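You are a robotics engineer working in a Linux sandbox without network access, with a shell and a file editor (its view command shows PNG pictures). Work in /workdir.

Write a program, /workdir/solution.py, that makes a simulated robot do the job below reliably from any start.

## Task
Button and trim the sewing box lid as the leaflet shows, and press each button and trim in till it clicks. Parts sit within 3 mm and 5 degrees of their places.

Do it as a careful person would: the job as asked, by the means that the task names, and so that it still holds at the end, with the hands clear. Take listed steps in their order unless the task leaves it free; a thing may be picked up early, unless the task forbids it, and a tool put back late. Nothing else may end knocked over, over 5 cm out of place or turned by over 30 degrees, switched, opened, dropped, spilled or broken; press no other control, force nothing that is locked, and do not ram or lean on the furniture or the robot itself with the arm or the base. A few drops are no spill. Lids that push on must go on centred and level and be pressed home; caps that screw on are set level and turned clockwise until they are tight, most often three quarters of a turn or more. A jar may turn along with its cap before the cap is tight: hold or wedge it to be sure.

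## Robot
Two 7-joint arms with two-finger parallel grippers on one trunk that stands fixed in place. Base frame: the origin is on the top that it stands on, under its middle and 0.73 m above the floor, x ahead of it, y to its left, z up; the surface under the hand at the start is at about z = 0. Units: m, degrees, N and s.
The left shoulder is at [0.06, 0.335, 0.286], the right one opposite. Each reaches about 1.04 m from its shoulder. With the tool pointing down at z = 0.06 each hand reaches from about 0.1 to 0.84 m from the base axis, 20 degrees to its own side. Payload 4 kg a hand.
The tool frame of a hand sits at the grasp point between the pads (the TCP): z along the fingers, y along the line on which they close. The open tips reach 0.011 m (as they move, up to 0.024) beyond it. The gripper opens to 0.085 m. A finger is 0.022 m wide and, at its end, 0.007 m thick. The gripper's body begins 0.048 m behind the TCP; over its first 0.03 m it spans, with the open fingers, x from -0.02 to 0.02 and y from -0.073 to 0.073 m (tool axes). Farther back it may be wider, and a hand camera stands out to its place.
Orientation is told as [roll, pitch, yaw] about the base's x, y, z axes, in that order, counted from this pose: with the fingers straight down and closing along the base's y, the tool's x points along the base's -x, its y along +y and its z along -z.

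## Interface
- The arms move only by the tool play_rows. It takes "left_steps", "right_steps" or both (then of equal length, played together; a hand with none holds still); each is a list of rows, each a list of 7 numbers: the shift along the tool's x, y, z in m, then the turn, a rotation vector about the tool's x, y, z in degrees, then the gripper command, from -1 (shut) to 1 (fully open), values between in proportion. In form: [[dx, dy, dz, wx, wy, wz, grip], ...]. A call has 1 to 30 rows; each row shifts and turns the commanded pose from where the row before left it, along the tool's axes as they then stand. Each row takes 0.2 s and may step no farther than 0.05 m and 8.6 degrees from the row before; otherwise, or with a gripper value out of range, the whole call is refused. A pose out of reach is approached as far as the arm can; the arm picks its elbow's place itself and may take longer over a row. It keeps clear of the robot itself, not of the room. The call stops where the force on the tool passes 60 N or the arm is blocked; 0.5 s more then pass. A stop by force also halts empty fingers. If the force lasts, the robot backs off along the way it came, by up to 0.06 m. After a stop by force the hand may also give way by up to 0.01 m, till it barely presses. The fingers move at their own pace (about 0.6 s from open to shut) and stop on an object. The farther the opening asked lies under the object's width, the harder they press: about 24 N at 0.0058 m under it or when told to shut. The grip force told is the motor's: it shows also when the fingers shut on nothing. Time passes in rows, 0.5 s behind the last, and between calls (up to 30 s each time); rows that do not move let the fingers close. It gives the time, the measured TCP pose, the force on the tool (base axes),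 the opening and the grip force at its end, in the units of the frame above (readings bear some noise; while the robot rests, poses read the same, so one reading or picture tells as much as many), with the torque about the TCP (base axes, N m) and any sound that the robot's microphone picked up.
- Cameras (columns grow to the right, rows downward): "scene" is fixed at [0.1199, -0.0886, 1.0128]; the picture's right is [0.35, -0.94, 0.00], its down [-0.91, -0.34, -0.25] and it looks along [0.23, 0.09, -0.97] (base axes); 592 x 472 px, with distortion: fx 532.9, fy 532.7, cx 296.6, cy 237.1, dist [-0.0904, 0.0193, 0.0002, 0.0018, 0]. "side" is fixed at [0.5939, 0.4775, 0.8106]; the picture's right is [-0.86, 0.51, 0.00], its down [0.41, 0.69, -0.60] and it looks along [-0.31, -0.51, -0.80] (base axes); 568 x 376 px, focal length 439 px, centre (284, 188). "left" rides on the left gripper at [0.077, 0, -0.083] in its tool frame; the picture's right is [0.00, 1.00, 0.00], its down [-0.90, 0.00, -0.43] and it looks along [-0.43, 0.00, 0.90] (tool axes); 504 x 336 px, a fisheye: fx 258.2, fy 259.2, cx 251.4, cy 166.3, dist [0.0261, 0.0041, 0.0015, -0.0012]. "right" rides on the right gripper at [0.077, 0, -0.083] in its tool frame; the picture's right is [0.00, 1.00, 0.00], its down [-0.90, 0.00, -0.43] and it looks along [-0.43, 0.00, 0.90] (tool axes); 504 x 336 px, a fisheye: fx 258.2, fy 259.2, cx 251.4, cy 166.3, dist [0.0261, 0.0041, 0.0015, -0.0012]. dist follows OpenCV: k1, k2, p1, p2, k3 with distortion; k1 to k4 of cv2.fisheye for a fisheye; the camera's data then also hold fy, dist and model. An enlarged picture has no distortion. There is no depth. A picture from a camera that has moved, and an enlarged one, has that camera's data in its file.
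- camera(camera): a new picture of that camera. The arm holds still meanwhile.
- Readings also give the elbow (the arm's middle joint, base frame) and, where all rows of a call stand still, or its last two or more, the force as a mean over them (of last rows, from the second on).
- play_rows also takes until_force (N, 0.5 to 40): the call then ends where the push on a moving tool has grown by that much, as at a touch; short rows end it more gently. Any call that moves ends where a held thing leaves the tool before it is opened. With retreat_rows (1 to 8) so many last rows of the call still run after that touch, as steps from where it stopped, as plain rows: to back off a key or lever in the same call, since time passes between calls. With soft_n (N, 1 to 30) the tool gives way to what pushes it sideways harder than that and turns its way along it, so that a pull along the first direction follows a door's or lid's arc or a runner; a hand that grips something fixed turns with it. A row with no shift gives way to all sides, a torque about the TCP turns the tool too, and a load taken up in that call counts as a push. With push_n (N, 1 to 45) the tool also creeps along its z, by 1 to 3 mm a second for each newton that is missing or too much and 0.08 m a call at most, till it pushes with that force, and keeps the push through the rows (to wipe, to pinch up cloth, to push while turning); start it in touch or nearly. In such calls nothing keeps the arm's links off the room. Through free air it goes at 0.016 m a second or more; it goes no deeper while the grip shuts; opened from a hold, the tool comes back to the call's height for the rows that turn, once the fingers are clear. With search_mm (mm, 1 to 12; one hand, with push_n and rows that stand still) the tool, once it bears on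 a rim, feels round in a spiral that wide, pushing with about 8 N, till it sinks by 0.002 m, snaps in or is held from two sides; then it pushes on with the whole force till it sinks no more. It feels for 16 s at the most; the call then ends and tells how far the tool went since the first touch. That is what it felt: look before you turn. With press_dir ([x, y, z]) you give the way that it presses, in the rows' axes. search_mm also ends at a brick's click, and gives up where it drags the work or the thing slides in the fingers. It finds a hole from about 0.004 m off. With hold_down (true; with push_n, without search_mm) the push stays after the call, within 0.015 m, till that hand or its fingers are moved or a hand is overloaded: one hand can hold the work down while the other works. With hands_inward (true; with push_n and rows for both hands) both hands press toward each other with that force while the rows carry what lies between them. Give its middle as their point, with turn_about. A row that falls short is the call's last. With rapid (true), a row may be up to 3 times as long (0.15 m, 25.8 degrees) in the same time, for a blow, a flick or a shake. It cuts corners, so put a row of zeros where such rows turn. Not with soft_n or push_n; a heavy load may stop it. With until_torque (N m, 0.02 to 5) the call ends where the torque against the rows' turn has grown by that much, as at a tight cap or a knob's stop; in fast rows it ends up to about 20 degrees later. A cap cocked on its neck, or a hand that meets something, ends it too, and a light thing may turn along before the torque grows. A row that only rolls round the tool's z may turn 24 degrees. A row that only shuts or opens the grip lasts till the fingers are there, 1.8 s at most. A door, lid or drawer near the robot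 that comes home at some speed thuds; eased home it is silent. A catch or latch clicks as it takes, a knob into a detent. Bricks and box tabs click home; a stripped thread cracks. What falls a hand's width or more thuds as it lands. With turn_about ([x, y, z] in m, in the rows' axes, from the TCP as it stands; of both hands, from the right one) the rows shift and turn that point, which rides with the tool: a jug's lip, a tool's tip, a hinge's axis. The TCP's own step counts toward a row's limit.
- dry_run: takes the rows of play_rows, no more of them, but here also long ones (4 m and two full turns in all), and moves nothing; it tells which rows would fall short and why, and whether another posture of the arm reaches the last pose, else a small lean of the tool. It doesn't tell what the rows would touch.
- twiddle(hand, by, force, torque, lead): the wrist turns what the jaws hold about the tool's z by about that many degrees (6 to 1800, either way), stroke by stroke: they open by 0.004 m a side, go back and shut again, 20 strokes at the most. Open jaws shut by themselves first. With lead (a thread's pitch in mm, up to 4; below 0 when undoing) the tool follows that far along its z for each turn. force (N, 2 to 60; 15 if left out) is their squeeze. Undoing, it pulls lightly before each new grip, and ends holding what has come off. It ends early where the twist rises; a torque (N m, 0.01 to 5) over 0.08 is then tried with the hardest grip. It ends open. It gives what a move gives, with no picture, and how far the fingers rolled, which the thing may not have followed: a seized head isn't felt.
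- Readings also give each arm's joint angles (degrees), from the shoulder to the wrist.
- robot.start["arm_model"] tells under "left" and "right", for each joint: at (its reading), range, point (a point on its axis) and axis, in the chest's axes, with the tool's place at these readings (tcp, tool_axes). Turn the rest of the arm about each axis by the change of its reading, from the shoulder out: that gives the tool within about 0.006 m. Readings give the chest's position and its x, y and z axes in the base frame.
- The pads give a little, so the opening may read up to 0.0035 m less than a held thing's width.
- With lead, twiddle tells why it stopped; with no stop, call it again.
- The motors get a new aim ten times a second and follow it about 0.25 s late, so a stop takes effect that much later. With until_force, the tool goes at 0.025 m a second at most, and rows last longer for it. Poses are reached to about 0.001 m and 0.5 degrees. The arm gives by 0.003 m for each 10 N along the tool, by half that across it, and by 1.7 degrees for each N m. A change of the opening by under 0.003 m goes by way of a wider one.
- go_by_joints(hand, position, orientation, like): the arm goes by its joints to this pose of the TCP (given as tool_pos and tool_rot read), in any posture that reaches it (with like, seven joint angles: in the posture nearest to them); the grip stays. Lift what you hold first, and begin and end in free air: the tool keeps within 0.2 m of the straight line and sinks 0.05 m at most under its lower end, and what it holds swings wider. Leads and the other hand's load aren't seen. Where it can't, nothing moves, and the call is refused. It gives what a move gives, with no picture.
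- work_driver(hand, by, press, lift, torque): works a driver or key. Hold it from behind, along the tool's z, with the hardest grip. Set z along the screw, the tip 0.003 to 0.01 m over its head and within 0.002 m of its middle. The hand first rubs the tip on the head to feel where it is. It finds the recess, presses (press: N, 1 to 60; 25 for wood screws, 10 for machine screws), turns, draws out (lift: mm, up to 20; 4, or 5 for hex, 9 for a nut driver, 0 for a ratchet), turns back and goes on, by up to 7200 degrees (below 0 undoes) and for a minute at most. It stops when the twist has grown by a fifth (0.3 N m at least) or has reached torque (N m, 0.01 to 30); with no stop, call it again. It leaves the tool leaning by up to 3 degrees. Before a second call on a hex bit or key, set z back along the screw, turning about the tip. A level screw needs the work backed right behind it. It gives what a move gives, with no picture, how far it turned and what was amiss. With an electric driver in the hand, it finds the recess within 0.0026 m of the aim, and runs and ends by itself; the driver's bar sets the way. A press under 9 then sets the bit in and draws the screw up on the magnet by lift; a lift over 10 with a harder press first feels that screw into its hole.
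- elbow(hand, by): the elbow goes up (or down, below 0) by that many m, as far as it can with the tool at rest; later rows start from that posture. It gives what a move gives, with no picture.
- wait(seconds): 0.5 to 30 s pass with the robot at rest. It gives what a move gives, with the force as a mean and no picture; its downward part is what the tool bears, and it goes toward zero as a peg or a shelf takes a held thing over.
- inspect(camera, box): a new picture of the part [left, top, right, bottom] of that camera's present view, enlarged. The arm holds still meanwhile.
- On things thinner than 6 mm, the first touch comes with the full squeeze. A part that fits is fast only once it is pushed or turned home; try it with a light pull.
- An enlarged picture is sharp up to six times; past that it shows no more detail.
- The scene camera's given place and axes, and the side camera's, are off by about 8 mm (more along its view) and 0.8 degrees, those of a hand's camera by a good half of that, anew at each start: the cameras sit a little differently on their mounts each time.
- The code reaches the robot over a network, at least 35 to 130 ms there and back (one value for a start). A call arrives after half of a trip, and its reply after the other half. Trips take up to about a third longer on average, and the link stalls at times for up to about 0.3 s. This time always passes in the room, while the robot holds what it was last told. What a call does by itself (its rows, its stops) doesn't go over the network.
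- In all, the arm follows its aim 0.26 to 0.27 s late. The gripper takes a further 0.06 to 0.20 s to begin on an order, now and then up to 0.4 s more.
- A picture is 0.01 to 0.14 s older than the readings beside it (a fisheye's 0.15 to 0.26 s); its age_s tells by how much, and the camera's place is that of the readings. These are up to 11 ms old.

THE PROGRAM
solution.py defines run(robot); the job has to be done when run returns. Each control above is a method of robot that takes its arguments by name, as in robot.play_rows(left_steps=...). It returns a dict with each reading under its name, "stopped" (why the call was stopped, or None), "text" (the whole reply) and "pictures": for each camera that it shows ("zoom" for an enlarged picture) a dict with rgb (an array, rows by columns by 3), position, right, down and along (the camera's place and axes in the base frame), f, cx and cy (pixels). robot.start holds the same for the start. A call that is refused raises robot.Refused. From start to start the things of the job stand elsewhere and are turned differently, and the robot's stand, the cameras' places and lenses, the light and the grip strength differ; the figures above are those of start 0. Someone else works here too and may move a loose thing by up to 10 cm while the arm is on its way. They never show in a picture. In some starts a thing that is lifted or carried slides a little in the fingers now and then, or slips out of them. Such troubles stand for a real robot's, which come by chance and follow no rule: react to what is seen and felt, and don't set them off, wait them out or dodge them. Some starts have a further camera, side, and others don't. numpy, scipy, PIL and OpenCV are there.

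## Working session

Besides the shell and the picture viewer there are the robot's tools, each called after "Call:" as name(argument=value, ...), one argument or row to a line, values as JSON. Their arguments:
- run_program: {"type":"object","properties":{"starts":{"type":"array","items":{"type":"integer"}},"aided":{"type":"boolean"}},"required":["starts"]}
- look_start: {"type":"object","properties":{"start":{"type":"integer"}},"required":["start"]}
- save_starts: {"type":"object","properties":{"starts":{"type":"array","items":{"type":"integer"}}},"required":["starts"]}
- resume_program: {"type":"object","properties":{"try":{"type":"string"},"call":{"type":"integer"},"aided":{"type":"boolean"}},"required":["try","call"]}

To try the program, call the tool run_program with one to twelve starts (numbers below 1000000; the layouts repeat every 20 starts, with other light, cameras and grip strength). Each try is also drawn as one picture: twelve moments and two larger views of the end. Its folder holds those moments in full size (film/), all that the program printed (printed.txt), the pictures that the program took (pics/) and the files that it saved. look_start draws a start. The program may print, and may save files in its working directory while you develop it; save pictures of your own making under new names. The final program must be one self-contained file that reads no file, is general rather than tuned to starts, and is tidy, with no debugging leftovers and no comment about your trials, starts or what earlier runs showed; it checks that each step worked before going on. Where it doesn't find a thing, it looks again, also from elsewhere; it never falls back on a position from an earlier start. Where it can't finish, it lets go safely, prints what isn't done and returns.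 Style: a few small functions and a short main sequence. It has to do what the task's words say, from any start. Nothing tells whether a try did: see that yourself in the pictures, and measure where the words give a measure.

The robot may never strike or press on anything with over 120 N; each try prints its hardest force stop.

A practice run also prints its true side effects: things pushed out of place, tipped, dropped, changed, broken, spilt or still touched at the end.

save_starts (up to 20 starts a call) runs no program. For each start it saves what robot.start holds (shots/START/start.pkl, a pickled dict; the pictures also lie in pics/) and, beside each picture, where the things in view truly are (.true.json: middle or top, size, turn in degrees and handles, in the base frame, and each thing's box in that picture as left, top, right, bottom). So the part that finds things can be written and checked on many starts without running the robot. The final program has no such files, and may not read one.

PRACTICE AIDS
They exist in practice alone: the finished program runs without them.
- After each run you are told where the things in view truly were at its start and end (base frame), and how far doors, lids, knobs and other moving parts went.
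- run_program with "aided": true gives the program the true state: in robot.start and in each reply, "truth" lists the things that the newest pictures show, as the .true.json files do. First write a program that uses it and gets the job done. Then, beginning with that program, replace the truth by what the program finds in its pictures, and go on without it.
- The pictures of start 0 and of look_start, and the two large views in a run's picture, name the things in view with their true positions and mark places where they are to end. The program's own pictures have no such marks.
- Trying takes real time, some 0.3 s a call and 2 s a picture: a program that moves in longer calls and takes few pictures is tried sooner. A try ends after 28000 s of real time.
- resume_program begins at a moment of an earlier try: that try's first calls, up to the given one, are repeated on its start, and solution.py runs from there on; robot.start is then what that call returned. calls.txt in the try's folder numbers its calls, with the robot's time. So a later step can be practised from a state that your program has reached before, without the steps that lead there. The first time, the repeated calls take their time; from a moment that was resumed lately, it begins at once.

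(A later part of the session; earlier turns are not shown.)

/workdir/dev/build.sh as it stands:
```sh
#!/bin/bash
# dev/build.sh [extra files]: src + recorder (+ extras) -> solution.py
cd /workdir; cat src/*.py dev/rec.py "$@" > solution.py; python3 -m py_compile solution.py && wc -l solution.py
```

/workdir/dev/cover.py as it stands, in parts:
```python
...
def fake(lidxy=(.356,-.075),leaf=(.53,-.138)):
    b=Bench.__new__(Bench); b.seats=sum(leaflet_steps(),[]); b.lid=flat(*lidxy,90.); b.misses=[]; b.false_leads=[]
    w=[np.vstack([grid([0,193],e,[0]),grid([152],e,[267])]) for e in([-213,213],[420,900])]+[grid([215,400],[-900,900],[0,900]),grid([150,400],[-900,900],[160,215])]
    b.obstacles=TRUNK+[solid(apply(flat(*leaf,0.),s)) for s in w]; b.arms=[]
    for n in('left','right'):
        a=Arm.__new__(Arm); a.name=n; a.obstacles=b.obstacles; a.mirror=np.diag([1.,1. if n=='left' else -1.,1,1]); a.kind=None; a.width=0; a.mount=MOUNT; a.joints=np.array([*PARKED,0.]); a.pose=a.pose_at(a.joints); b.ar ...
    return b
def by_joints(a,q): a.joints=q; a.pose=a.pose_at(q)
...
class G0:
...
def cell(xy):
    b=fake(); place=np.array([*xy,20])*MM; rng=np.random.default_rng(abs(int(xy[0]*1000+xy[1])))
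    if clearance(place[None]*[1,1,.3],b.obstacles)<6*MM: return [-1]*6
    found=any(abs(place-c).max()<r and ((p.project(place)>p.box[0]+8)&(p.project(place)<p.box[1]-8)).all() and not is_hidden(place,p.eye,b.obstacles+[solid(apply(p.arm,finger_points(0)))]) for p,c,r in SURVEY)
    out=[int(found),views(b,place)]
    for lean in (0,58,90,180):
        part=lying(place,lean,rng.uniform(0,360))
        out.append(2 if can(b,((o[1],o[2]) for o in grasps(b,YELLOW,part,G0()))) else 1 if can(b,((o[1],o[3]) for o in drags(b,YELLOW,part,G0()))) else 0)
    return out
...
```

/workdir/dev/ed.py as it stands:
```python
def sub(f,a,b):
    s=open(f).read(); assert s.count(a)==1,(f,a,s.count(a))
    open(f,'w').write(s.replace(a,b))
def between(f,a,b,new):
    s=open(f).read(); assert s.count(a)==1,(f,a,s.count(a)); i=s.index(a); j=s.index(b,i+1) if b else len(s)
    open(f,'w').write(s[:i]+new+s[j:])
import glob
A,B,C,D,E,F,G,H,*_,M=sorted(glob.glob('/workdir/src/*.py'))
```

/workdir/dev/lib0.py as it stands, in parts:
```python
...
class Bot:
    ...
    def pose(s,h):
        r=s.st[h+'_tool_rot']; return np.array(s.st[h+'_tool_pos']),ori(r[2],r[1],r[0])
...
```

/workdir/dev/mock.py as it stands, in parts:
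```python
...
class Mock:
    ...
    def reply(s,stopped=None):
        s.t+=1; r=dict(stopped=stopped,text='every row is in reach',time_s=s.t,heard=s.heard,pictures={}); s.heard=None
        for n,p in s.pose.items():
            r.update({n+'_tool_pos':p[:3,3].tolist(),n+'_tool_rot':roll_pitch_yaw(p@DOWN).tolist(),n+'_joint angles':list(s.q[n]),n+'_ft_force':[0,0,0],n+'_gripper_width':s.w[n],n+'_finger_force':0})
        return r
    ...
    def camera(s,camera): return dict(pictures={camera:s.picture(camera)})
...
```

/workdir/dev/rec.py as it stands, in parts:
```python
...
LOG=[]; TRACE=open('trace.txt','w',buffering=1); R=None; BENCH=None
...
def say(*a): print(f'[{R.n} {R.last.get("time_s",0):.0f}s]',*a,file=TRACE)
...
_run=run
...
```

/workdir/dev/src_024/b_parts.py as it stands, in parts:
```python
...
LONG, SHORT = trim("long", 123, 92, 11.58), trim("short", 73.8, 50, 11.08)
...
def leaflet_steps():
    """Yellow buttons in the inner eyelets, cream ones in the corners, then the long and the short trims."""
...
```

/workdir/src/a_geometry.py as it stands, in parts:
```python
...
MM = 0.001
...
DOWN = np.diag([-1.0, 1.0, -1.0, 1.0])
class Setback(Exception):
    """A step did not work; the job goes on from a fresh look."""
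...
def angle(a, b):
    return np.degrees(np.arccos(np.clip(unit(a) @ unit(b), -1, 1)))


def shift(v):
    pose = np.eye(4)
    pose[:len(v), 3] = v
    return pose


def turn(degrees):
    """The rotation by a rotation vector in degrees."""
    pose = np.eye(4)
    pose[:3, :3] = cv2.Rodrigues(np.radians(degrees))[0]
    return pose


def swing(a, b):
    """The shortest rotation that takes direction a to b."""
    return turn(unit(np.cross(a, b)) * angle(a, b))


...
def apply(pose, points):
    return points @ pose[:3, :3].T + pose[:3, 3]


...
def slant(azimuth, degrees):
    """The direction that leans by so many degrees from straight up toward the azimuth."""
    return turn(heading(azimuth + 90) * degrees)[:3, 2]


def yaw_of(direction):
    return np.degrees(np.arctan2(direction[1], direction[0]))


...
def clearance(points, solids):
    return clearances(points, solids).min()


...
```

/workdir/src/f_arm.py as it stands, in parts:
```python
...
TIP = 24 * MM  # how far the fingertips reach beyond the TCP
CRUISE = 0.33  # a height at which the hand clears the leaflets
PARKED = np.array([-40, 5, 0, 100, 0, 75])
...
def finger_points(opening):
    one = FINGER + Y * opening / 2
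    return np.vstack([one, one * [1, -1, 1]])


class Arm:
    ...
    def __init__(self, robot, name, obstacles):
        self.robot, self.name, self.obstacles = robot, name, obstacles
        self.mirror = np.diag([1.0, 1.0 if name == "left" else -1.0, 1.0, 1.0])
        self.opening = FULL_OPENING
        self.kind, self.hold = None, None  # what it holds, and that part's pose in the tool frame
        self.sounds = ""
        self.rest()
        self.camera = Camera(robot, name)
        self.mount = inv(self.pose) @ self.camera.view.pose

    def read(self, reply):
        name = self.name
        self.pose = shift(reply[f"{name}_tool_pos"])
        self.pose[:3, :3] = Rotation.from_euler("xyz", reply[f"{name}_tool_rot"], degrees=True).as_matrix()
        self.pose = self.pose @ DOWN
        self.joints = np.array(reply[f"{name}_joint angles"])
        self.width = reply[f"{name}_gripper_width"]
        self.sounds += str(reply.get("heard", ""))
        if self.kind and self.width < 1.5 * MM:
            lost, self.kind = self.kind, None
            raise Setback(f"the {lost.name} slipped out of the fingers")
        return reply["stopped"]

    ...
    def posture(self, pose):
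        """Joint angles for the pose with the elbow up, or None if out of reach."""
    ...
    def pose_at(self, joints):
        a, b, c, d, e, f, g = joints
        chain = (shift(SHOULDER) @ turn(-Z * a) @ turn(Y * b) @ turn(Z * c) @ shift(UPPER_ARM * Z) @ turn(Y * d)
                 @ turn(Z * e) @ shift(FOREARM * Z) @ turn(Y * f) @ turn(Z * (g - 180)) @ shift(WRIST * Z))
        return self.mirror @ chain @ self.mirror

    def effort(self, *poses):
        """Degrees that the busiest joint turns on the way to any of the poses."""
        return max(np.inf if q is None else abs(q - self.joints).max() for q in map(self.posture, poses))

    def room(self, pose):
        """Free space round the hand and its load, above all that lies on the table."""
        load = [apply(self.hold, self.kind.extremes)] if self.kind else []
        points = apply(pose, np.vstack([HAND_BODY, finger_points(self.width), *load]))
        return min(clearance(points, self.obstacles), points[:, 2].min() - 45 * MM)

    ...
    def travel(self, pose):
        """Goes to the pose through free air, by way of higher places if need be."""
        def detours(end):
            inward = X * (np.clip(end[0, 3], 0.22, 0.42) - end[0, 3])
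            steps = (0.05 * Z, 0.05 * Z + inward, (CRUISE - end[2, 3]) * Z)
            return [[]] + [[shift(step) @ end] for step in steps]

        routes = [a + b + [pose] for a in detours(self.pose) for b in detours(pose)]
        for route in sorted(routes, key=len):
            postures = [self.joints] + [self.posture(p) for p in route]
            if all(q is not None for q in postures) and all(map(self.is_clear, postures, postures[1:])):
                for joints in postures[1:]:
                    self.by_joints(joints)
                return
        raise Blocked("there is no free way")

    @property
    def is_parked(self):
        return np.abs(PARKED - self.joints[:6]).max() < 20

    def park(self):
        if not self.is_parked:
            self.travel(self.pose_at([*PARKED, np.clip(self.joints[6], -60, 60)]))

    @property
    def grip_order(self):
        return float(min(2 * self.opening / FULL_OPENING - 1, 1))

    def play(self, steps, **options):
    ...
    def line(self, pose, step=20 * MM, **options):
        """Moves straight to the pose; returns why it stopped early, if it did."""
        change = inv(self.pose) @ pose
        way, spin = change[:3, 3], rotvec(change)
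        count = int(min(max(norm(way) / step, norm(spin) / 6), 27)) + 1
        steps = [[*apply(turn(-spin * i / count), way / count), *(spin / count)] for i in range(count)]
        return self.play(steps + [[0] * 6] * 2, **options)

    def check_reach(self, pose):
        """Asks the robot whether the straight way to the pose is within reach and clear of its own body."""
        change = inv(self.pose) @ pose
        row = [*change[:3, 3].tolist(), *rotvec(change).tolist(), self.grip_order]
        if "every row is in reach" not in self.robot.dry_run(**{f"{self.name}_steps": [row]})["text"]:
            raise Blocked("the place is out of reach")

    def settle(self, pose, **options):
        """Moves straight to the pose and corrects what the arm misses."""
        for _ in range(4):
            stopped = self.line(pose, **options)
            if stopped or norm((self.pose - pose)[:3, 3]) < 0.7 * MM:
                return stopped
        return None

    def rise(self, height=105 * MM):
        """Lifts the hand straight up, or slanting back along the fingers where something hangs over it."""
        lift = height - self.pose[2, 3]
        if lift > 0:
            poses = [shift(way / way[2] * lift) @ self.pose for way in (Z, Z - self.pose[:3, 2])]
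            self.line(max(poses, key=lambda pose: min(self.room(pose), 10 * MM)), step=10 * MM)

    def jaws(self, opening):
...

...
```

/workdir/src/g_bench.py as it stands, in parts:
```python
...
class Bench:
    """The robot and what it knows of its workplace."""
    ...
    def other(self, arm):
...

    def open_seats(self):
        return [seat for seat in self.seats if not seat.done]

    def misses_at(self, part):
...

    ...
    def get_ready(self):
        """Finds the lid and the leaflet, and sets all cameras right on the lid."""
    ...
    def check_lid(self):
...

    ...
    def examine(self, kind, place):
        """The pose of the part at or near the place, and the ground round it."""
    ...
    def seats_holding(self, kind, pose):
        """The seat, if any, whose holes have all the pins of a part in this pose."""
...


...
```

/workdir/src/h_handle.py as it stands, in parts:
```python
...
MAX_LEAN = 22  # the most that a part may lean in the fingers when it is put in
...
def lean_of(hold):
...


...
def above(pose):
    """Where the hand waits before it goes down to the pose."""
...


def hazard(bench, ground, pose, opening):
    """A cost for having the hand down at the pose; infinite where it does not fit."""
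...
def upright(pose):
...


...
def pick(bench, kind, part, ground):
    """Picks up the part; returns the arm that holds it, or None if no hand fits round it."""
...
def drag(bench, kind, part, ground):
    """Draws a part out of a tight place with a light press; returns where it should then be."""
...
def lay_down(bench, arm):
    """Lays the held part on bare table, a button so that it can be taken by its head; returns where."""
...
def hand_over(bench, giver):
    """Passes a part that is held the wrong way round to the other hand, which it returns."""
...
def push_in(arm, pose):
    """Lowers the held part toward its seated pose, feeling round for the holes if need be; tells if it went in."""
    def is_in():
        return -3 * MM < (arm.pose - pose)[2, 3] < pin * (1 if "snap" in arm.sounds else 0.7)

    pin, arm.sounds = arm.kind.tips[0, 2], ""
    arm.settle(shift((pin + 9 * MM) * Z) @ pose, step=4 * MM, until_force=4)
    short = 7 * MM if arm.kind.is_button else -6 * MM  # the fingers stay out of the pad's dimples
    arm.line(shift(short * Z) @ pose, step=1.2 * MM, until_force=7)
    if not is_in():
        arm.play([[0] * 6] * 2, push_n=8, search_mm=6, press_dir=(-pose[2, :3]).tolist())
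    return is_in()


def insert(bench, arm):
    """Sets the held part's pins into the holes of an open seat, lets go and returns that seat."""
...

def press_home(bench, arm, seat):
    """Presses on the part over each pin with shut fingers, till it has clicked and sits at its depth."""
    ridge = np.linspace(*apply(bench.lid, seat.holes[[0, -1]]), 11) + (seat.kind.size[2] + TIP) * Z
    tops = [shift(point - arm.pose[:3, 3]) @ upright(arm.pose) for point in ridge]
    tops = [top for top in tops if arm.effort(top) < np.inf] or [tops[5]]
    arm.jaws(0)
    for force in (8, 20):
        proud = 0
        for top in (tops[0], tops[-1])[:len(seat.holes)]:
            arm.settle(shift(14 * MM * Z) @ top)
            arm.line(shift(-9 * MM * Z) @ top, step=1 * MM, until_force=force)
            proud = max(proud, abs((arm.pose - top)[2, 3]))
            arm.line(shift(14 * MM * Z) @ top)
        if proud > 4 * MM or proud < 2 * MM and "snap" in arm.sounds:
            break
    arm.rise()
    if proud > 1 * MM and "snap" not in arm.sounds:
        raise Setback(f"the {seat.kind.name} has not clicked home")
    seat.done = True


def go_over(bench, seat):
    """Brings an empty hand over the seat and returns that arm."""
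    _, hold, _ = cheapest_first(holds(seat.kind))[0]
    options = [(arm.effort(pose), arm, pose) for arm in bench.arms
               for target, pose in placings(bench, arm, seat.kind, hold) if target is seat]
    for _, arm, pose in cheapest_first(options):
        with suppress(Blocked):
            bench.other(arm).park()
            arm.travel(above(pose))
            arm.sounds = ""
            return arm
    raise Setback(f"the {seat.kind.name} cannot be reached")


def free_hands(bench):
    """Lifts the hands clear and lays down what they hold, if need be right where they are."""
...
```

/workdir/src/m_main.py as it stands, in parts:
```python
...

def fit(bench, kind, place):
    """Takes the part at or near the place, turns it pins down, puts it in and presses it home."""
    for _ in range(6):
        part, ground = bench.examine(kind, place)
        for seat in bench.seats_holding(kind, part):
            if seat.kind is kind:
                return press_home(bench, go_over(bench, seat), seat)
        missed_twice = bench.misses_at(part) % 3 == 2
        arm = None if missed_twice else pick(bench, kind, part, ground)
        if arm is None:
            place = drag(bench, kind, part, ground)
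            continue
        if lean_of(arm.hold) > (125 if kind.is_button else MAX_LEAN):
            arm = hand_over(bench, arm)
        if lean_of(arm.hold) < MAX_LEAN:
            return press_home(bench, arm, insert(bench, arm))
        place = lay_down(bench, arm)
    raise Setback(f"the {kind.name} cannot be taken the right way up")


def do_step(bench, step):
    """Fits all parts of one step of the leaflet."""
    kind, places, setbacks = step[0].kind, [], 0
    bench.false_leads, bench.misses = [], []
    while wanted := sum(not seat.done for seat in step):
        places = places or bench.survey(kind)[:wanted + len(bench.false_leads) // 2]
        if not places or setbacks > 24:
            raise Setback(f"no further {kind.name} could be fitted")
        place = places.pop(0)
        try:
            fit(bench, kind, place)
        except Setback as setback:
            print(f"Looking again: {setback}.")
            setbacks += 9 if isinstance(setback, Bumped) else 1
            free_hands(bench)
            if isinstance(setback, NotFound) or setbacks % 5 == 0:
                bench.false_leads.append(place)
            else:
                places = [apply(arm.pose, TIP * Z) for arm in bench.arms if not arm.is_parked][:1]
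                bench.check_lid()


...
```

```bash
cd /workdir; for f in $(grep -l "pop" runs/0[12]*/trace.txt); do echo $f; grep -B6 -A5 "heard.*pop" $f | cut -c1-160; done
```

```text
runs/010_start4/trace.txt
[244 396s] fit_part cream button n3 match 0.44 [162.  135.1  13.9] tilt 2.0 err [ 0.   0.1 -0.1] true tilt 0
[249 401s] follow match 0.43 moved(tool) [ 0.1 -0.1 -2.9] by 17.3 [162.2 134.8  16.8] tilt 17.3 err [ 0.2 -0.2  2.8] true tilt 0
[255 414s] pick right w 21.1 lean in hand 0 at [ 0.3  0.  25.4] [164.1 133.6 105.6] lean 0 yaw -0
[258 418s] sees_hole True
[263 429s]     right stop: in row 22 (right hand): force as w | heard snap [313.9 -59.3  53.7] F [-1.5, 1.0, -1.2] w 0.0211
[263 429s] push_in True off [-0.7 -0.4  0.3] snap
[264 430s]     right stop: None | heard pop [313.8 -59.6  53.2] F [-0.5, 0.8, -5.0] w 0.0262
[265 432s] insert [70. 42.] [314.1 -60.6  81.5] lean 1 yaw -2
[270 442s]     right stop: in row 19 (right hand): force as w | heard snap [314.3 -59.1  65.1] F [0.3, 0.5, 1.5] w 0.0
[272 444s] press_home DONE cream button snappopsnap
[284 464s] fit_part cream button n3 match 0.47 [118.  -79.5  13.4] tilt 2.2 err [ 0.  -0.5 -0.6] true tilt 0
[290 471s] follow match 0.52 moved(tool) [-0.4  0.2  0.2] by 2.2 [118.1 -79.2  13.2] tilt 2.2 err [ 0.1 -0.2 -0.8] true tilt 0
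runs/014_start45/trace.txt
[585 1035s] follow match 0.25 moved(tool) [ 0.1  0.2 -1. ] by 0.9 [ 360.3 -384.7   17. ] tilt 0.9 err [0.3 0.3 0. ] true tilt 0
[591 1048s] pick right w 14.0 lean in hand 0 at [-0.1 -0.  25.7] [ 359.9 -383.9  106. ] lean 0 yaw 179
[594 1050s] sees_hole True
[599 1061s]     right stop: in row 18 (right hand): force as w | heard snap [ 355.8 -293.9   50.8] F [0.8, -1.0, 0.6] w 0.014
[599 1061s] push_in True off [ 0.2  0.3 -0.9] snap
[601 1065s] insert [-118.    0.] [ 355.6 -295.    76.3] lean 0 yaw 179
[605 1073s]     right stop: in row 19 (right hand): force as w | heard pop [ 316.2 -293.7   60. ] F [-0.2, 0.1, 0.4] w 0.0001
[609 1082s]     right stop: in row 19 (right hand): force as w | heard snap [ 404.7 -295.3   60. ] F [-0.5, 1.4, 0.5] w 0.0001
[611 1085s] press_home DONE short trim snappopsnap
[612 1088s] END cpu 89.456819556
runs/014_start53/trace.txt
[543 969s] fit_part short trim n3 match 0.25 [ 379.9 -289.2   16.1] tilt 2.3 err [-0.1 -0.2 -0.9] true tilt 0
[548 985s] follow match 0.26 moved(tool) [ 0.2 -0.2 -0.8] by 0.7 [ 380.  -288.8   17. ] tilt 0.7 err [ 0.   0.2 -0. ] true tilt 0
[552 995s] pick right w 13.9 lean in hand 0 at [-0.2  0.  25.8] [ 381.5 -289.4  105.1] lean 0 yaw -179
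[555 998s] sees_hole True
[558 1007s]     right stop: in row 19 (right hand): force as w | heard snap [ 356.5 -192.9   51.7] F [-0.3, 1.4, -1.2] w 0.0139
[558 1007s] push_in True off [-0.2 -0.1 -0.1] snap
[559 1008s]     right stop: None | heard pop [ 357.3 -194.    52.9] F [-1.0, -0.2, -0.5] w 0.0184
[560 1010s] insert [-118.    0.] [ 356.3 -194.4   78.9] lean 0 yaw -179
[565 1020s]     right stop: in row 19 (right hand): force as w | heard snap [ 306.1 -192.9   60. ] F [0.8, -0.2, 0.2] w 0.0
[571 1031s]     right stop: in row 18 (right hand): force as w | heard pop [ 406.2 -192.2   60. ] F [-0.3, -0.8, 1.2] w 0.0
[573 1034s] press_home DONE short trim snappopsnappop
[574 1037s] END cpu 82.250293104
runs/022_start37/trace.txt
[2061 3684s] follow match 0.27 moved(tool) [-0.1 -0.   0.1] by 3.5 [ 346.8 -295.7   19.2] tilt 8.0 err [-0.2  0.3  0.2] true tilt 7
[2064 3692s] pick right w 13.7 lean in hand 0 at [50.  -0.  26.7] [ 302.3 -303.9  103.7] lean 7 yaw -170
[2067 3695s] sees_hole True
[2071 3705s]     right stop: in row 18 (right hand): force as w | heard snap [ 314.8 -191.4   52.4] F [0.0, 0.5, 0.6] w 0.0137
[2071 3705s] push_in True off [ 0.6  0.5 -0.1] snap
[2073 3708s] insert [-118.    0.] [ 314.  -190.6   78.7] lean 0 yaw -177
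[2076 3715s]     right stop: in row 18 (right hand): force as w | heard pop [ 314.5 -192.4   59.9] F [0.8, 0.0, 1.3] w 0.0
[2080 3724s]     right stop: in row 18 (right hand): force as w | heard snap [ 414.2 -186.    59.9] F [-0.4, -0.1, 0.9] w 0.0
[2082 3727s] press_home DONE short trim snappopsnap
[2083 3730s] END cpu 490.980933871
```

```bash
cd /workdir; awk '{printf "%s:%d:%s ", $1,$2,substr($4,1,1)}' runs/024_start112/calls.txt | tr ' ' '\n' | tail -190 | head -100 | tr '\n' ' '
```

```text
363:653:p 364:654:p 365:655:p 366:656:p 367:661:p 368:662:p 369:664:p 370:669:g 371:672:g 372:673:w 373:673:i 374:675:g 375:675:i 376:677:i 377:680:i 378:684:g 379:685:w 380:685:i 381:687:w 382:687:i 383:689:g 384:690:w 385:690:i 386:694:g 387:695:w 388:695:i 389:703:p 390:708:g 391:708:d 392:709:w 393:709:i 394:715:p 395:716:p 396:717:p 397:718:p 398:719:p 399:722:p 400:725:g 401:726:w 402:726:i 403:729:p 404:730:p 405:734:p 406:735:p 407:737:p 408:738:p 409:740:p 410:741:p 411:743:p 412:747:p 413:748:p 414:750:p 415:751:p 416:755:p 417:757:p 418:758:p 419:761:g 420:762:w 421:762:i 422:764:w 423:764:i 424:766:g 425:767:w 426:767:i 427:771:g 428:772:w 429:772:i 430:781:p 431:784:g 432:784:d 433:785:w 434:785:i 435:790:p 436:791:p 437:793:p 438:794:p 439:795:p 440:797:p 441:801:g 442:802:w 443:802:i 444:805:p 445:806:p 446:807:p 447:811:p 448:812:p 449:814:p 450:815:p 451:817:p 452:818:p 453:819:p 454:824:p 455:825:p 456:828:p 457:829:p 458:833:p 459:834:p 460:836:p 461:838:g 462:839:w 
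```

```bash
cd /workdir; cat > solution.py <<'E'
def run(r):
    print(r.start.get('heard'),r.start['right_tool_pos'],r.start['text'][-300:])
    print([(t['centre'],t['foot_top_z']) for t in r.camera(camera='scene')['truth'] if 'long nail' in t['name']])
E
```

```text
(no output)
```

Call:
resume_program(
  try="024_start112",
  call=458,
  aided=true,
)

```text
start 112: the program ran to its end; ended at 835 s after 1 calls; force stops 0; side effects: none; picture: runs/028_start112/film.png
truly, at the start (base frame, m): tufted sewing box lid middle [0.356, -0.175, 0.019], turned -90.0 degrees; cream covered button middle [0.099, -0.067, 0.014], turned 84.0 degrees; yellow covered button middle [0.105, 0.052, 0.014], turned 60.0 degrees; cream covered button middle [0.49, -0.062, 0.014], turned -36.0 degrees; cream covered button middle [0.207, -0.005, 0.014], turned 167.0 degrees; yellow covered button middle [0.503, 0.12, 0.014], turned -101.0 degrees; cream covered button middle [0.202, -0.057, 0.014], turned -123.0 degrees; yellow covered button middle [0.529, 0.071, 0.014], turned -25.0 degrees; yellow covered button middle [0.299, -0.031, 0.014], turned 48.0 degrees; long nailhead trim middle [0.324, -0.35, 0.017], turned 2.0 degrees; long nailhead trim middle [0.327, -0.43, 0.017], turned 2.0 degrees; short nailhead trim middle [0.333, -0.39, 0.017], turned -97.0 degrees; short nailhead trim middle [0.238, -0.486, 0.013], turned 105.0 degrees; red remnant middle [0.506, -0.609, 0.013], its own corners [[0.442, -0.546, 0.001], [0.417, -0.666, 0.003], [0.566, -0.694, 0.001], [0.598, -0.535, 0.009]], 39% lying open; blue remnant middle [0.31, -0.61, 0.013], its own corners [[0.208, -0.528, 0.005], [0.234, -0.69, 0.001], [0.364, -0.7, 0.001], [0.371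, -0.531, 0.001]], 38% lying open; trim rest middle [0.326, -0.41, 0.008], turned -88.0 degrees
truly, at the end (base frame, m): tufted sewing box lid middle [0.356, -0.175, 0.019], turned -90.0 degrees; cream covered button middle [0.398, -0.105, 0.028], turned 87.0 degrees; yellow covered button middle [0.356, -0.14, 0.028], turned -26.0 degrees; cream covered button middle [0.314, -0.105, 0.028], turned -29.0 degrees; cream covered button middle [0.398, -0.245, 0.028], turned 167.0 degrees; yellow covered button middle [0.356, -0.21, 0.028], turned -107.0 degrees; cream covered button middle [0.314, -0.245, 0.028], turned -121.0 degrees; yellow covered button middle [0.314, -0.175, 0.028], turned -31.0 degrees; yellow covered button middle [0.398, -0.175, 0.028], turned 39.0 degrees; long nailhead trim middle [0.325, -0.345, 0.017], turned 1.0 degrees; long nailhead trim middle [0.273, -0.175, 0.027], turned 90.0 degrees; short nailhead trim middle [0.333, -0.39, 0.017], turned -97.0 degrees; short nailhead trim middle [0.238, -0.486, 0.013], turned 105.0 degrees; trim rest middle [0.326, -0.41, 0.008], turned -88.0 degrees; blue remnant middle [0.31, -0.61, 0.013], its own corners [[0.208, -0.528, 0.005], [0.234, -0.69, 0.001], [0.364, -0.7, 0.001], [0.371, -0.531, 0.001]], 38% lying open; brass toe cup middle [0.331, 0.579, 0.009], turned -90.0 degrees
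None [0.274, -0.3292, 0.0536] f reach, approached as far as the arm can: row 14 (row 14: joint 4 at its end (1 is at the shoulder); short by 0.004 m and 0.0 degrees)
right joints allow a turn about the tool's z of: [110.0, -270.0]
chest position: [0.0, -0.0, 0.2858]
chest axes: [[1.0, 0.0, 0.0], [0.0, 1.0, 0.0], [0.0, 0.0, 1.0]]
[([0.325, -0.345, 0.017], [0.007, 0.026]), ([0.273, -0.175, 0.027], [0.017, 0.036])]
```

```bash
cd /workdir; python3 - <<'E'
exec(open('dev/ed.py').read())
sub(F,'''        self.sounds = ""\n''','''        self.clicks = 0  # parts heard snapping home during its moves, less those heard popping out\n''')
sub(F,'''        self.sounds += str(reply.get("heard", ""))\n''','''        heard = str(reply.get("heard"))\n        self.clicks += heard.count("snap") - heard.count("pop")\n''')
sub(G,'''    def open_seats(self):''','''    @property
    def clicks(self):
        return sum(arm.clicks for arm in self.arms)

    def open_seats(self):''')
sub(H,'''(1 if "snap" in arm.sounds else 0.7)''','''(1 if arm.clicks > clicks else 0.7)''')
sub(H,'''    pin, arm.sounds = arm.kind.tips[0, 2], ""''','''    pin, clicks = arm.kind.tips[0, 2], arm.clicks''')
sub(H,'''            arm.sounds = ""\n''','')
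between(H,"def press_home","def go_over",'''def press_home(bench, arm, seat, clicks):
    """Presses on the part with shut fingers, in its middle and if need be over each pin, till one more has clicked."""
    ridge = np.linspace(*apply(bench.lid, seat.holes[[0, -1]]), 11) + (seat.kind.size[2] + TIP) * Z
    tops = [shift(point - arm.pose[:3, 3]) @ upright(arm.pose) for point in ridge]
    tops = [top for top in tops if arm.effort(top) < np.inf] or [tops[5]]
    middle = min(tops, key=lambda top: norm(top[:3, 3] - ridge[5]))
    for top, force in ((middle, 7), (tops[0], 7), (tops[-1], 7), (middle, 20)):
        arm.settle(shift(14 * MM * Z) @ top)
        arm.line(shift(-9 * MM * Z) @ top, step=1 * MM, until_force=force)
        proud = abs((arm.pose - top)[2, 3])
        arm.line(shift(14 * MM * Z) @ top)
        if bench.clicks > clicks or proud > 5 * MM:
            break
    arm.rise()
    was_home = bench.clicks == clicks and proud < 1 * MM
    if bench.clicks <= clicks and not was_home:
        raise Setback(f"the {seat.kind.name} has not clicked home")
    seat.done = True


''')
between(M,"def fit(","def do_step",'''def fit(bench, kind, place):
    """Takes the part at or near the place, turns it pins down, puts it in and presses it home."""
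    for _ in range(6):
        part, ground = bench.examine(kind, place)
        clicks = bench.clicks
        for seat in bench.seats_holding(kind, part):
            if seat.kind is kind:
                return press_home(bench, go_over(bench, seat), seat, clicks)
        missed_twice = bench.misses_at(part) % 3 == 2
        arm = None if missed_twice else pick(bench, kind, part, ground)
        if arm is None:
            place = drag(bench, kind, part, ground)
            continue
        if lean_of(arm.hold) > (125 if kind.is_button else MAX_LEAN):
            arm = hand_over(bench, arm)
        if lean_of(arm.hold) < MAX_LEAN:
            return press_home(bench, arm, insert(bench, arm), clicks)
        place = lay_down(bench, arm)
    raise Setback(f"the {kind.name} cannot be taken the right way up")


''')
between(M,"def run(",None,'''def press_again(bench):
    """While fewer parts have clicked home than are in the lid, presses one after the other once more."""
    fitted = [seat for seat in bench.seats if seat.done]
    for seat in reversed(fitted):
        if bench.clicks < len(fitted):
            with suppress(Setback):
                bench.check_lid()
                arm = go_over(bench, seat)
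                seat.done = False
                press_home(bench, arm, seat, bench.clicks)


def run(robot):
    steps = leaflet_steps()
    bench = Bench(robot, [seat for step in steps for seat in step])
    try:
        bench.get_ready()
        for _ in range(3):
            if bench.open_seats():
                for step in steps:
                    do_step(bench, step)
                press_again(bench)
    except (Setback, robot.Refused) as trouble:
        print(f"Stopped: {trouble}.")
        free_hands(bench)
    bench.park()
    missing = [seat.kind.name for seat in bench.open_seats()]
    print(f"Not done: {', '.join(missing)}." if missing else "All buttons and trims are pressed home.")
''')
E
grep -n sounds src/*.py dev/rec.py; grep -h -B6 "DONE cream button $" runs/0[12]*/trace.txt | cut -c1-150
```

```text
dev/rec.py:58:trace(G,'push_in',lambda r,arm,p:f'{r} off {(arm.pose-p)[:3,3]*1000} {arm.sounds}')
dev/rec.py:64:trace(G,'press_home',lambda r,b,arm,s:f'DONE {s.kind.name} {arm.sounds}')
[673 1279s] examine SETBACK what lies there is no loose cream button
[676 1286s] measure_lid [ 380.8 -157.6] 92.29
[680 1291s] survey cream button [[340, -90], [273, -361], [248, 441], [529, 243], [538, 3], [540, -60], [535, -277], [332, -300], [535, -311], [534, -
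[691 1307s] fit_part cream button n3 match 0.18 [336.  -89.8  26.9] tilt 2.8 err [-0.  -0.8 -1.1] true tilt 0
[695 1319s]     right stop: in row 19 (right hand): force as w | heard None [336.  -89.2  64.9] F [0.0, -0.1, 0.8] w 0.0002
[701 1330s]     right stop: in row 24 (right hand): force as w | heard None [336.  -89.7  64.8] F [1.1, 0.1, 2.0] w 0.0002
[703 1333s] press_home DONE cream button 
```

```bash
cd /workdir; python3 - <<'E'
exec(open('dev/ed.py').read())
between(M,"def press_again(",None,'''def run(robot):
    steps = leaflet_steps()
    bench = Bench(robot, [seat for step in steps for seat in step])
    try:
        bench.get_ready()
        for step in steps:
            clicks = bench.clicks + len(step)
            do_step(bench, step)
            press_again(bench, clicks)
    except (Setback, robot.Refused) as trouble:
        print(f"Stopped: {trouble}.")
        free_hands(bench)
    bench.park()
    missing = [seat.kind.name for seat in bench.open_seats()]
    print(f"Not done: {', '.join(missing)}." if missing else "All buttons and trims are pressed home.")
''')
sub(M,"def run(robot):",'''def press_again(bench, clicks):
    """As long as a click is missing, as after a part has popped out, presses the fitted parts once more."""
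    for seat in reversed(bench.seats):
        if seat.done and bench.clicks < clicks:
            bench.check_lid()
            with suppress(Setback):
                press_home(bench, go_over(bench, seat), seat, bench.clicks)


def run(robot):''')
sub(H,'''    was_home = bench.clicks == clicks and proud < 1 * MM
    if bench.clicks <= clicks and not was_home:
        raise Setback(f"the {seat.kind.name} has not clicked home")
    seat.done = True
''','''    was_home = bench.clicks == clicks and proud < 1 * MM
    seat.done = bench.clicks > clicks or was_home
    if not seat.done:
        raise Setback(f"the {seat.kind.name} has not clicked home")
''')
sub('dev/rec.py',"*1000} {arm.sounds}')","*1000} {BENCH.clicks}')")
sub('dev/rec.py',"lambda r,b,arm,s:f'DONE {s.kind.name} {arm.sounds}'","lambda r,b,arm,s,c:f'DONE {s.kind.name} {b.clicks}'")
sub('dev/cover.py',"finger_points(0)))])","finger_points(0)))],8*MM)")
E
cat > dev/hard.py <<'E'


# ---- development: put parts down in hard places
import random
DROPS=random.Random(); P_HARD=0.4
def strand(b,arm):
    kind=arm.kind; ground=type('G',(),{'risk':lambda s,p:0})()
    for _ in range(6000):
        q=np.array([DROPS.uniform(.07,.72),b.lid[1,3]+DROPS.uniform(-.45,.42),0])
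        att=swing(Z,slant(DROPS.uniform(0,360),DROPS.uniform(0,50) if kind.is_button else 0))@turn(Z*DROPS.uniform(0,360))@DOWN@turn(X*DROPS.choice([0.,40.,-40.])*(not kind.is_button))
        pts=apply(att,np.vstack([finger_points(arm.width+.009),apply(arm.hold,kind.extremes)]))
        pose=shift([*(q-kind.middle(att@arm.hold))[:2],.03-pts[:,2].min()])@att
        line=apply(pose@arm.hold,np.linspace(kind.body[0],kind.body[-1],9))*[1,1,0]+.015*Z
        near=clearance(line,b.obstacles)<.03
        if not (near or DROPS.random()<.02) or hazard(b,ground,pose,arm.width+.009)==np.inf or arm.effort(pose,above(pose))==np.inf or clearance(apply(pose@arm.hold,np.linspace(kind.body[0],kind.body[-1],9)),b.obstacles)<.016: continue
        try: b.other(arm).park(); arm.travel(above(pose)); arm.check_reach(pose)
        except Blocked: continue
        arm.line(pose,step=4*MM,until_force=3); arm.jaws(arm.width+.009); k,arm.kind=arm.kind,None; arm.line(above(pose)); arm.kind=k
        say('INJECTED HARD SETBACK',kind.name,q*1000); arm.jaws(0); return
_pick=pick
def pick(b,kind,*a):
    arm=_pick(b,kind,*a)
    if arm and DROPS.random()<P_HARD: strand(b,arm)
    return arm
def main(r):
    DROPS.seed(str(r.start['left_tool_pos'])+str(r.start['left_ft_force'])); _run(r)
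    T=[t for d in LOG for t in d['truth'] or [] if 'stretcher' in t['name']]
    for k,n in((LONG,'cross'),(SHORT,'side')):
        for t in sorted([t for t in T if n in t['name']],key=lambda t:t['centre'][1])[:1]:
            say('STRETCHER',n)
            with suppress(Setback): BENCH.examine(k,np.array(t['centre']))
_step=do_step
def do_step(b,step):
    try: _step(b,step)
    except Setback as e: say('STEP FAILED SETBACK',e); free_hands(b); b.arms[0].clicks+=sum(not s.done for s in step)
E
dev/build.sh dev/hard.py; OMP_NUM_THREADS=1 python3 dev/mock.py 109 & OMP_NUM_THREADS=1 python3 dev/mock.py 1; wait; grep -h -E "HARD|FAILED" /tmp/mock/1/trace.txt /tmp/mock/109/trace.txt | cut -c1-100
```

```text
1539 solution.py
109 4 seated 1188 calls 46 s | ton has not clicked home. cream button has not clicked home. cream button has not clicked home. cream button has not clicked home. cream button has not clicked home. cream button has not clicked home. cream button has not clicked home. long trim slipped out of the fingers. Not done: yellow button, yellow button, yellow button, yellow button, cream button, cream button, cream button, cream button. 
1 0 seated 2188 calls 217 s |  way. Looking again: there is no free way. Looking again: there is no free way. Looking again: there is no free way. Looking again: there is no free way. Looking again: there is no free way. Looking again: there is no free way. Not done: yellow button, yellow button, yellow button, yellow button, cream button, cream button, cream button, cream button, long trim, long trim, short trim, short trim. 
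[78 54s] INJECTED HARD SETBACK yellow button [137.9 348.7   0. ]
[111 81s] INJECTED HARD SETBACK yellow button [524.3  18.9   0. ]
[261 197s] INJECTED HARD SETBACK yellow button [541.4 289.    0. ]
[2655 2024s] STEP FAILED SETBACK no further yellow button could be fitted
[2823 2151s] INJECTED HARD SETBACK cream button [  97.2 -259.     0. ]
[2864 2186s] INJECTED HARD SETBACK cream button [ 523.4 -403.3    0. ]
[2878 2188s] STEP FAILED SETBACK no further cream button could be fitted
[2896 2188s] STEP FAILED SETBACK no further long trim could be fitted
[2914 2188s] STEP FAILED SETBACK no further short trim could be fitted
[75 52s] INJECTED HARD SETBACK yellow button [526.9   3.8   0. ]
[203 149s] INJECTED HARD SETBACK yellow button [486.6 -16.8   0. ]
[744 540s] STEP FAILED SETBACK no further yellow button could be fitted
[1457 1059s] STEP FAILED SETBACK no further cream button could be fitted
[1488 1081s] INJECTED HARD SETBACK long trim [138.9   2.8   0. ]
```

```bash
cd /workdir; grep -m1 -B12 "not clicked" /tmp/mock/109/trace.txt | cut -c1-150; grep -A8 "523.4 -403" /tmp/mock/1/trace.txt | cut -c1-330; grep -A40 "541.4 289" /tmp/mock/1/trace.txt | grep -v measure | cut -c1-130 | head -24
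```

```text
[50 32s] survey yellow button [[229, -85], [436, 144], [501, -41], [551, 78]]
[61 39s] fit_part yellow button n3 match 0.50 [229.  -85.   13.5] tilt 0.0
[66 43s] follow match 0.50 moved(tool) [0. 0. 0.] by 0.0 [229.  -85.   13.5] tilt 0.0
[69 46s] pick left w 21.2 lean in hand 0 at [ 0. -0. 25.] [229. -85. 105.] lean 0 yaw 120
[75 52s] INJECTED HARD SETBACK yellow button [526.9   3.8   0. ]
[81 57s] measure_lid [ 356. -175.] 90.00
[92 64s] fit_part yellow button n3 match 0.50 [529.5   7.9   9.7] tilt 44.1
[99 70s] follow match 0.50 moved(tool) [0. 0. 0.] by 0.0 [529.5   7.9   9.7] tilt 44.1
[102 73s] pick right w 21.2 lean in hand 0 at [-6.  -0.  30.5] [512.9  -7.2 105. ] lean 44 yaw -32
[106 76s] sees_hole True
[108 78s] push_in True off [0. 0. 7.] 0
[110 80s] insert [35.  0.] [ 362.  -140.    91.5] lean 0 yaw -180
[114 84s] press_home SETBACK the yellow button has not clicked home
[2864 2186s] INJECTED HARD SETBACK cream button [ 523.4 -403.3    0. ]
[2866 2188s] travel SETBACK there is no free way left [ 510.8 -384.9  105. ] lean 33 yaw 16 -> [320.7 553.7 314.4] lean 0 yaw 160 0.03443656864410331 0.2157638637777689 [ 57.7  64.9   0.   43.9  -1.   37.7 109.7] [-40.   5.   0. 100.   0.  75.  60.] ['check_lid', 'w', 'measure_lid', 'park']
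[2866 2188s] measure_lid SETBACK there is no free way
[2866 2188s] travel SETBACK there is no free way left [ 510.8 -384.9  105. ] lean 33 yaw 16 -> [320.7 553.7 314.4] lean 0 yaw 160 0.03443656864410331 0.2157638637777689 [ 57.7  64.9   0.   43.9  -1.   37.7 109.7] [-40.   5.   0. 100.   0.  75.  60.] ['examine', 'spot', 'look_down', 'park']
[2866 2188s] examine SETBACK there is no free way
[2866 2188s] travel SETBACK there is no free way left [ 510.8 -384.9  105. ] lean 33 yaw 16 -> [320.7 553.7 314.4] lean 0 yaw 160 0.03443656864410331 0.2157638637777689 [ 57.7  64.9   0.   43.9  -1.   37.7 109.7] [-40.   5.   0. 100.   0.  75.  60.] ['check_lid', 'w', 'measure_lid', 'park']
[2866 2188s] measure_lid SETBACK there is no free way
[2866 2188s] travel SETBACK there is no free way left [ 510.8 -384.9  105. ] lean 33 yaw 16 -> [320.7 553.7 314.4] lean 0 yaw 160 0.03443656864410331 0.2157638637777689 [ 57.7  64.9   0.   43.9  -1.   37.7 109.7] [-40.   5.   0. 100.   0.  75.  60.] ['examine', 'spot', 'look_down', 'park']
[2866 2188s] examine SETBACK there is no free way
[261 197s] INJECTED HARD SETBACK yellow button [541.4 289.    0. ]
[279 210s] fit_part yellow button n3 match 0.50 [542.6 289.8  13.2] tilt 11.5
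[279 210s] pick None
[285 216s] drag SETBACK way [-43.4  -8.8   0. ] lid-frame [-11.5  42.8   0. ]
[299 225s] fit_part yellow button n3 match 0.50 [542.6 289.8  13.2] tilt 11.5
[299 225s] pick None
[305 231s] drag SETBACK way [-36.9  24.5   0. ] lid-frame [22.2 38.4  0. ]
[320 241s] fit_part yellow button n3 match 0.50 [542.6 289.8  13.2] tilt 11.5
[326 247s] drag SETBACK way [-24.5 -36.9   0. ] lid-frame [-38.4  22.2   0. ]
[340 256s] fit_part yellow button n3 match 0.50 [542.6 289.8  13.2] tilt 11.5
[340 256s] pick None
[346 262s] drag SETBACK way [-8.8 43.4  0. ] lid-frame [42.8 11.5  0. ]
[360 271s] fit_part yellow button n3 match 0.50 [542.6 289.8  13.2] tilt 11.5
[360 271s] pick None
[366 277s] drag SETBACK way [-43.4  -8.8   0. ] lid-frame [-11.5  42.8   0. ]
[380 286s] fit_part yellow button n3 match 0.50 [542.6 289.8  13.2] tilt 11.5
[386 292s] drag SETBACK way [-29.3  33.2   0. ] lid-frame [31.3 31.3  0. ]
[405 305s] fit_part yellow button n3 match 0.50 [542.6 289.8  13.2] tilt 11.5
[405 305s] pick None
[411 311s] drag SETBACK way [-24.5 -36.9   0. ] lid-frame [-38.4  22.2   0. ]
[425 320s] fit_part yellow button n3 match 0.50 [542.6 289.8  13.2] tilt 11.5
[425 320s] pick None
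[431 326s] drag SETBACK way [ -2.8 -44.2   0. ] lid-frame [-44.3   0.    0. ]
[446 336s] fit_part yellow button n3 match 0.50 [542.6 289.8  13.2] tilt 11.5
```

```bash
cd /workdir; python3 - <<'E'
exec(open('dev/ed.py').read())
sub(H,"ridge[5]))\n    for top, force","ridge[5]))\n    arm.jaws(0)\n    for top, force")
between(F,"        def detours(end):","        for route in sorted",'''        def detours(end):
            inward, up = X * (np.clip(end[0, 3], 0.22, 0.42) - end[0, 3]), Z * (CRUISE - end[2, 3])
            ways = [], [0.05 * Z], [0.05 * Z + inward], [up], [inward, inward + up], [-0.08 * end[:3, 2], inward + up]
            return [[shift(step) @ end for step in steps] for steps in ways]

        routes = [a + b[::-1] + [pose] for a in detours(self.pose) for b in detours(pose)]
''')
E
cat > dev/t_route.py <<'E'
__name__='x'
exec(open('/workdir/dev/cover.py').read())
rng=np.random.default_rng(int(sys.argv[1])); n=bad=0
while n<500:
    y=rng.uniform(-.185,-.06); b=fake((.356,y),(.53,y+rng.uniform(-.06,.01))); arm=b.arms[rng.integers(2)]
    pose=shift([rng.uniform(0,.72),y+rng.uniform(-.5,.5),.035])@swing(Z,slant(rng.uniform(0,360),rng.uniform(0,56)))@turn(Z*rng.uniform(0,360))@DOWN
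    if arm.effort(pose,above(pose))==np.inf or hazard(b,G0(),pose,.028)==np.inf: continue
    if arm.room(above(pose))>.03 and rng.random()<.7: continue
    n+=1; by_joints(arm,arm.posture(above(pose)))
    try: arm.park()
    except Blocked:
        bad+=1; print(arm.name,(pose[:2,3]*1000).round(),round(angle(pose[:3,2],-Z)),round(yaw_of(-pose[:,2])),round(arm.room(arm.pose)*1000),arm.joints.round())
print(n,bad)
E
OMP_NUM_THREADS=1 python3 dev/t_route.py 1 | tail -25
```

```text
left [529. 167.] 40 142 24 [  6.  33.   0. 135.  43. -31. 106.]
left [ 450. -266.] 41 150 24 [ 68.  49.   0.  89.  73.  25. 140.]
right [404. 317.] 10 -62 25 [ 58.  69.   0.  28.  -9.  78. 163.]
left [575. 197.] 36 148 24 [  5.  33.   0. 125.  55. -19.  27.]
right [451. 320.] 47 175 26 [78. 71.  0. 41. 51. 70. 79.]
left [ 455. -335.] 38 -176 24 [ 75.  73.   0.  29.  39.  74. -31.]
500 6
```

```bash
cd /workdir; python3 - <<'E'
exec(open('dev/ed.py').read())
between(F,"        def detours(end):","        for route in sorted",'''        def detours(end):
            inward, up = X * (np.clip(end[0, 3], 0.22, 0.42) - end[0, 3]), Z * (CRUISE - end[2, 3])
            ways = [], [0.05 * Z], [0.05 * Z + inward], [up], [-0.08 * end[:3, 2]], [inward, inward + up]
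            return [[shift(step) @ end for step in steps] for steps in ways]

        hub = self.pose_at([30, *PARKED[1:], np.clip(self.joints[6], -160, 160)])
        routes = [a + via + b[::-1] + [pose] for via in ([], [hub]) for a in detours(self.pose) for b in detours(pose)]
''')
E
OMP_NUM_THREADS=1 python3 dev/t_route.py 1 | tail -25 &  OMP_NUM_THREADS=1 python3 dev/t_route.py 2 | tail -25; wait
```

```text
left [670. 143.] 54 -174 26 [  34.   46.    0.  117.  -51.  -42. -116.]
500 1
left [575. 197.] 36 148 24 [  5.  33.   0. 125.  55. -19.  27.]
500 1
```

```bash
cd /workdir; dev/build.sh dev/hard.py; OMP_NUM_THREADS=1 python3 dev/mock.py 109 & OMP_NUM_THREADS=1 timeout 200 python3 dev/mock.py 112; wait
```

```text
1541 solution.py
109 12 seated 452 calls 32 s | yellow button slipped out of the fingers. yellow button slipped out of the fingers. long trim slipped out of the fingers. All buttons and trims are pressed home. 
112 12 seated 531 calls 38 s | yellow button slipped out of the fingers. yellow button slipped out of the fingers. yellow button slipped out of the fingers. yellow button slipped out of the fingers. cream button slipped out of the fingers. cream button slipped out of the fingers. All buttons and trims are pressed home. 
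```

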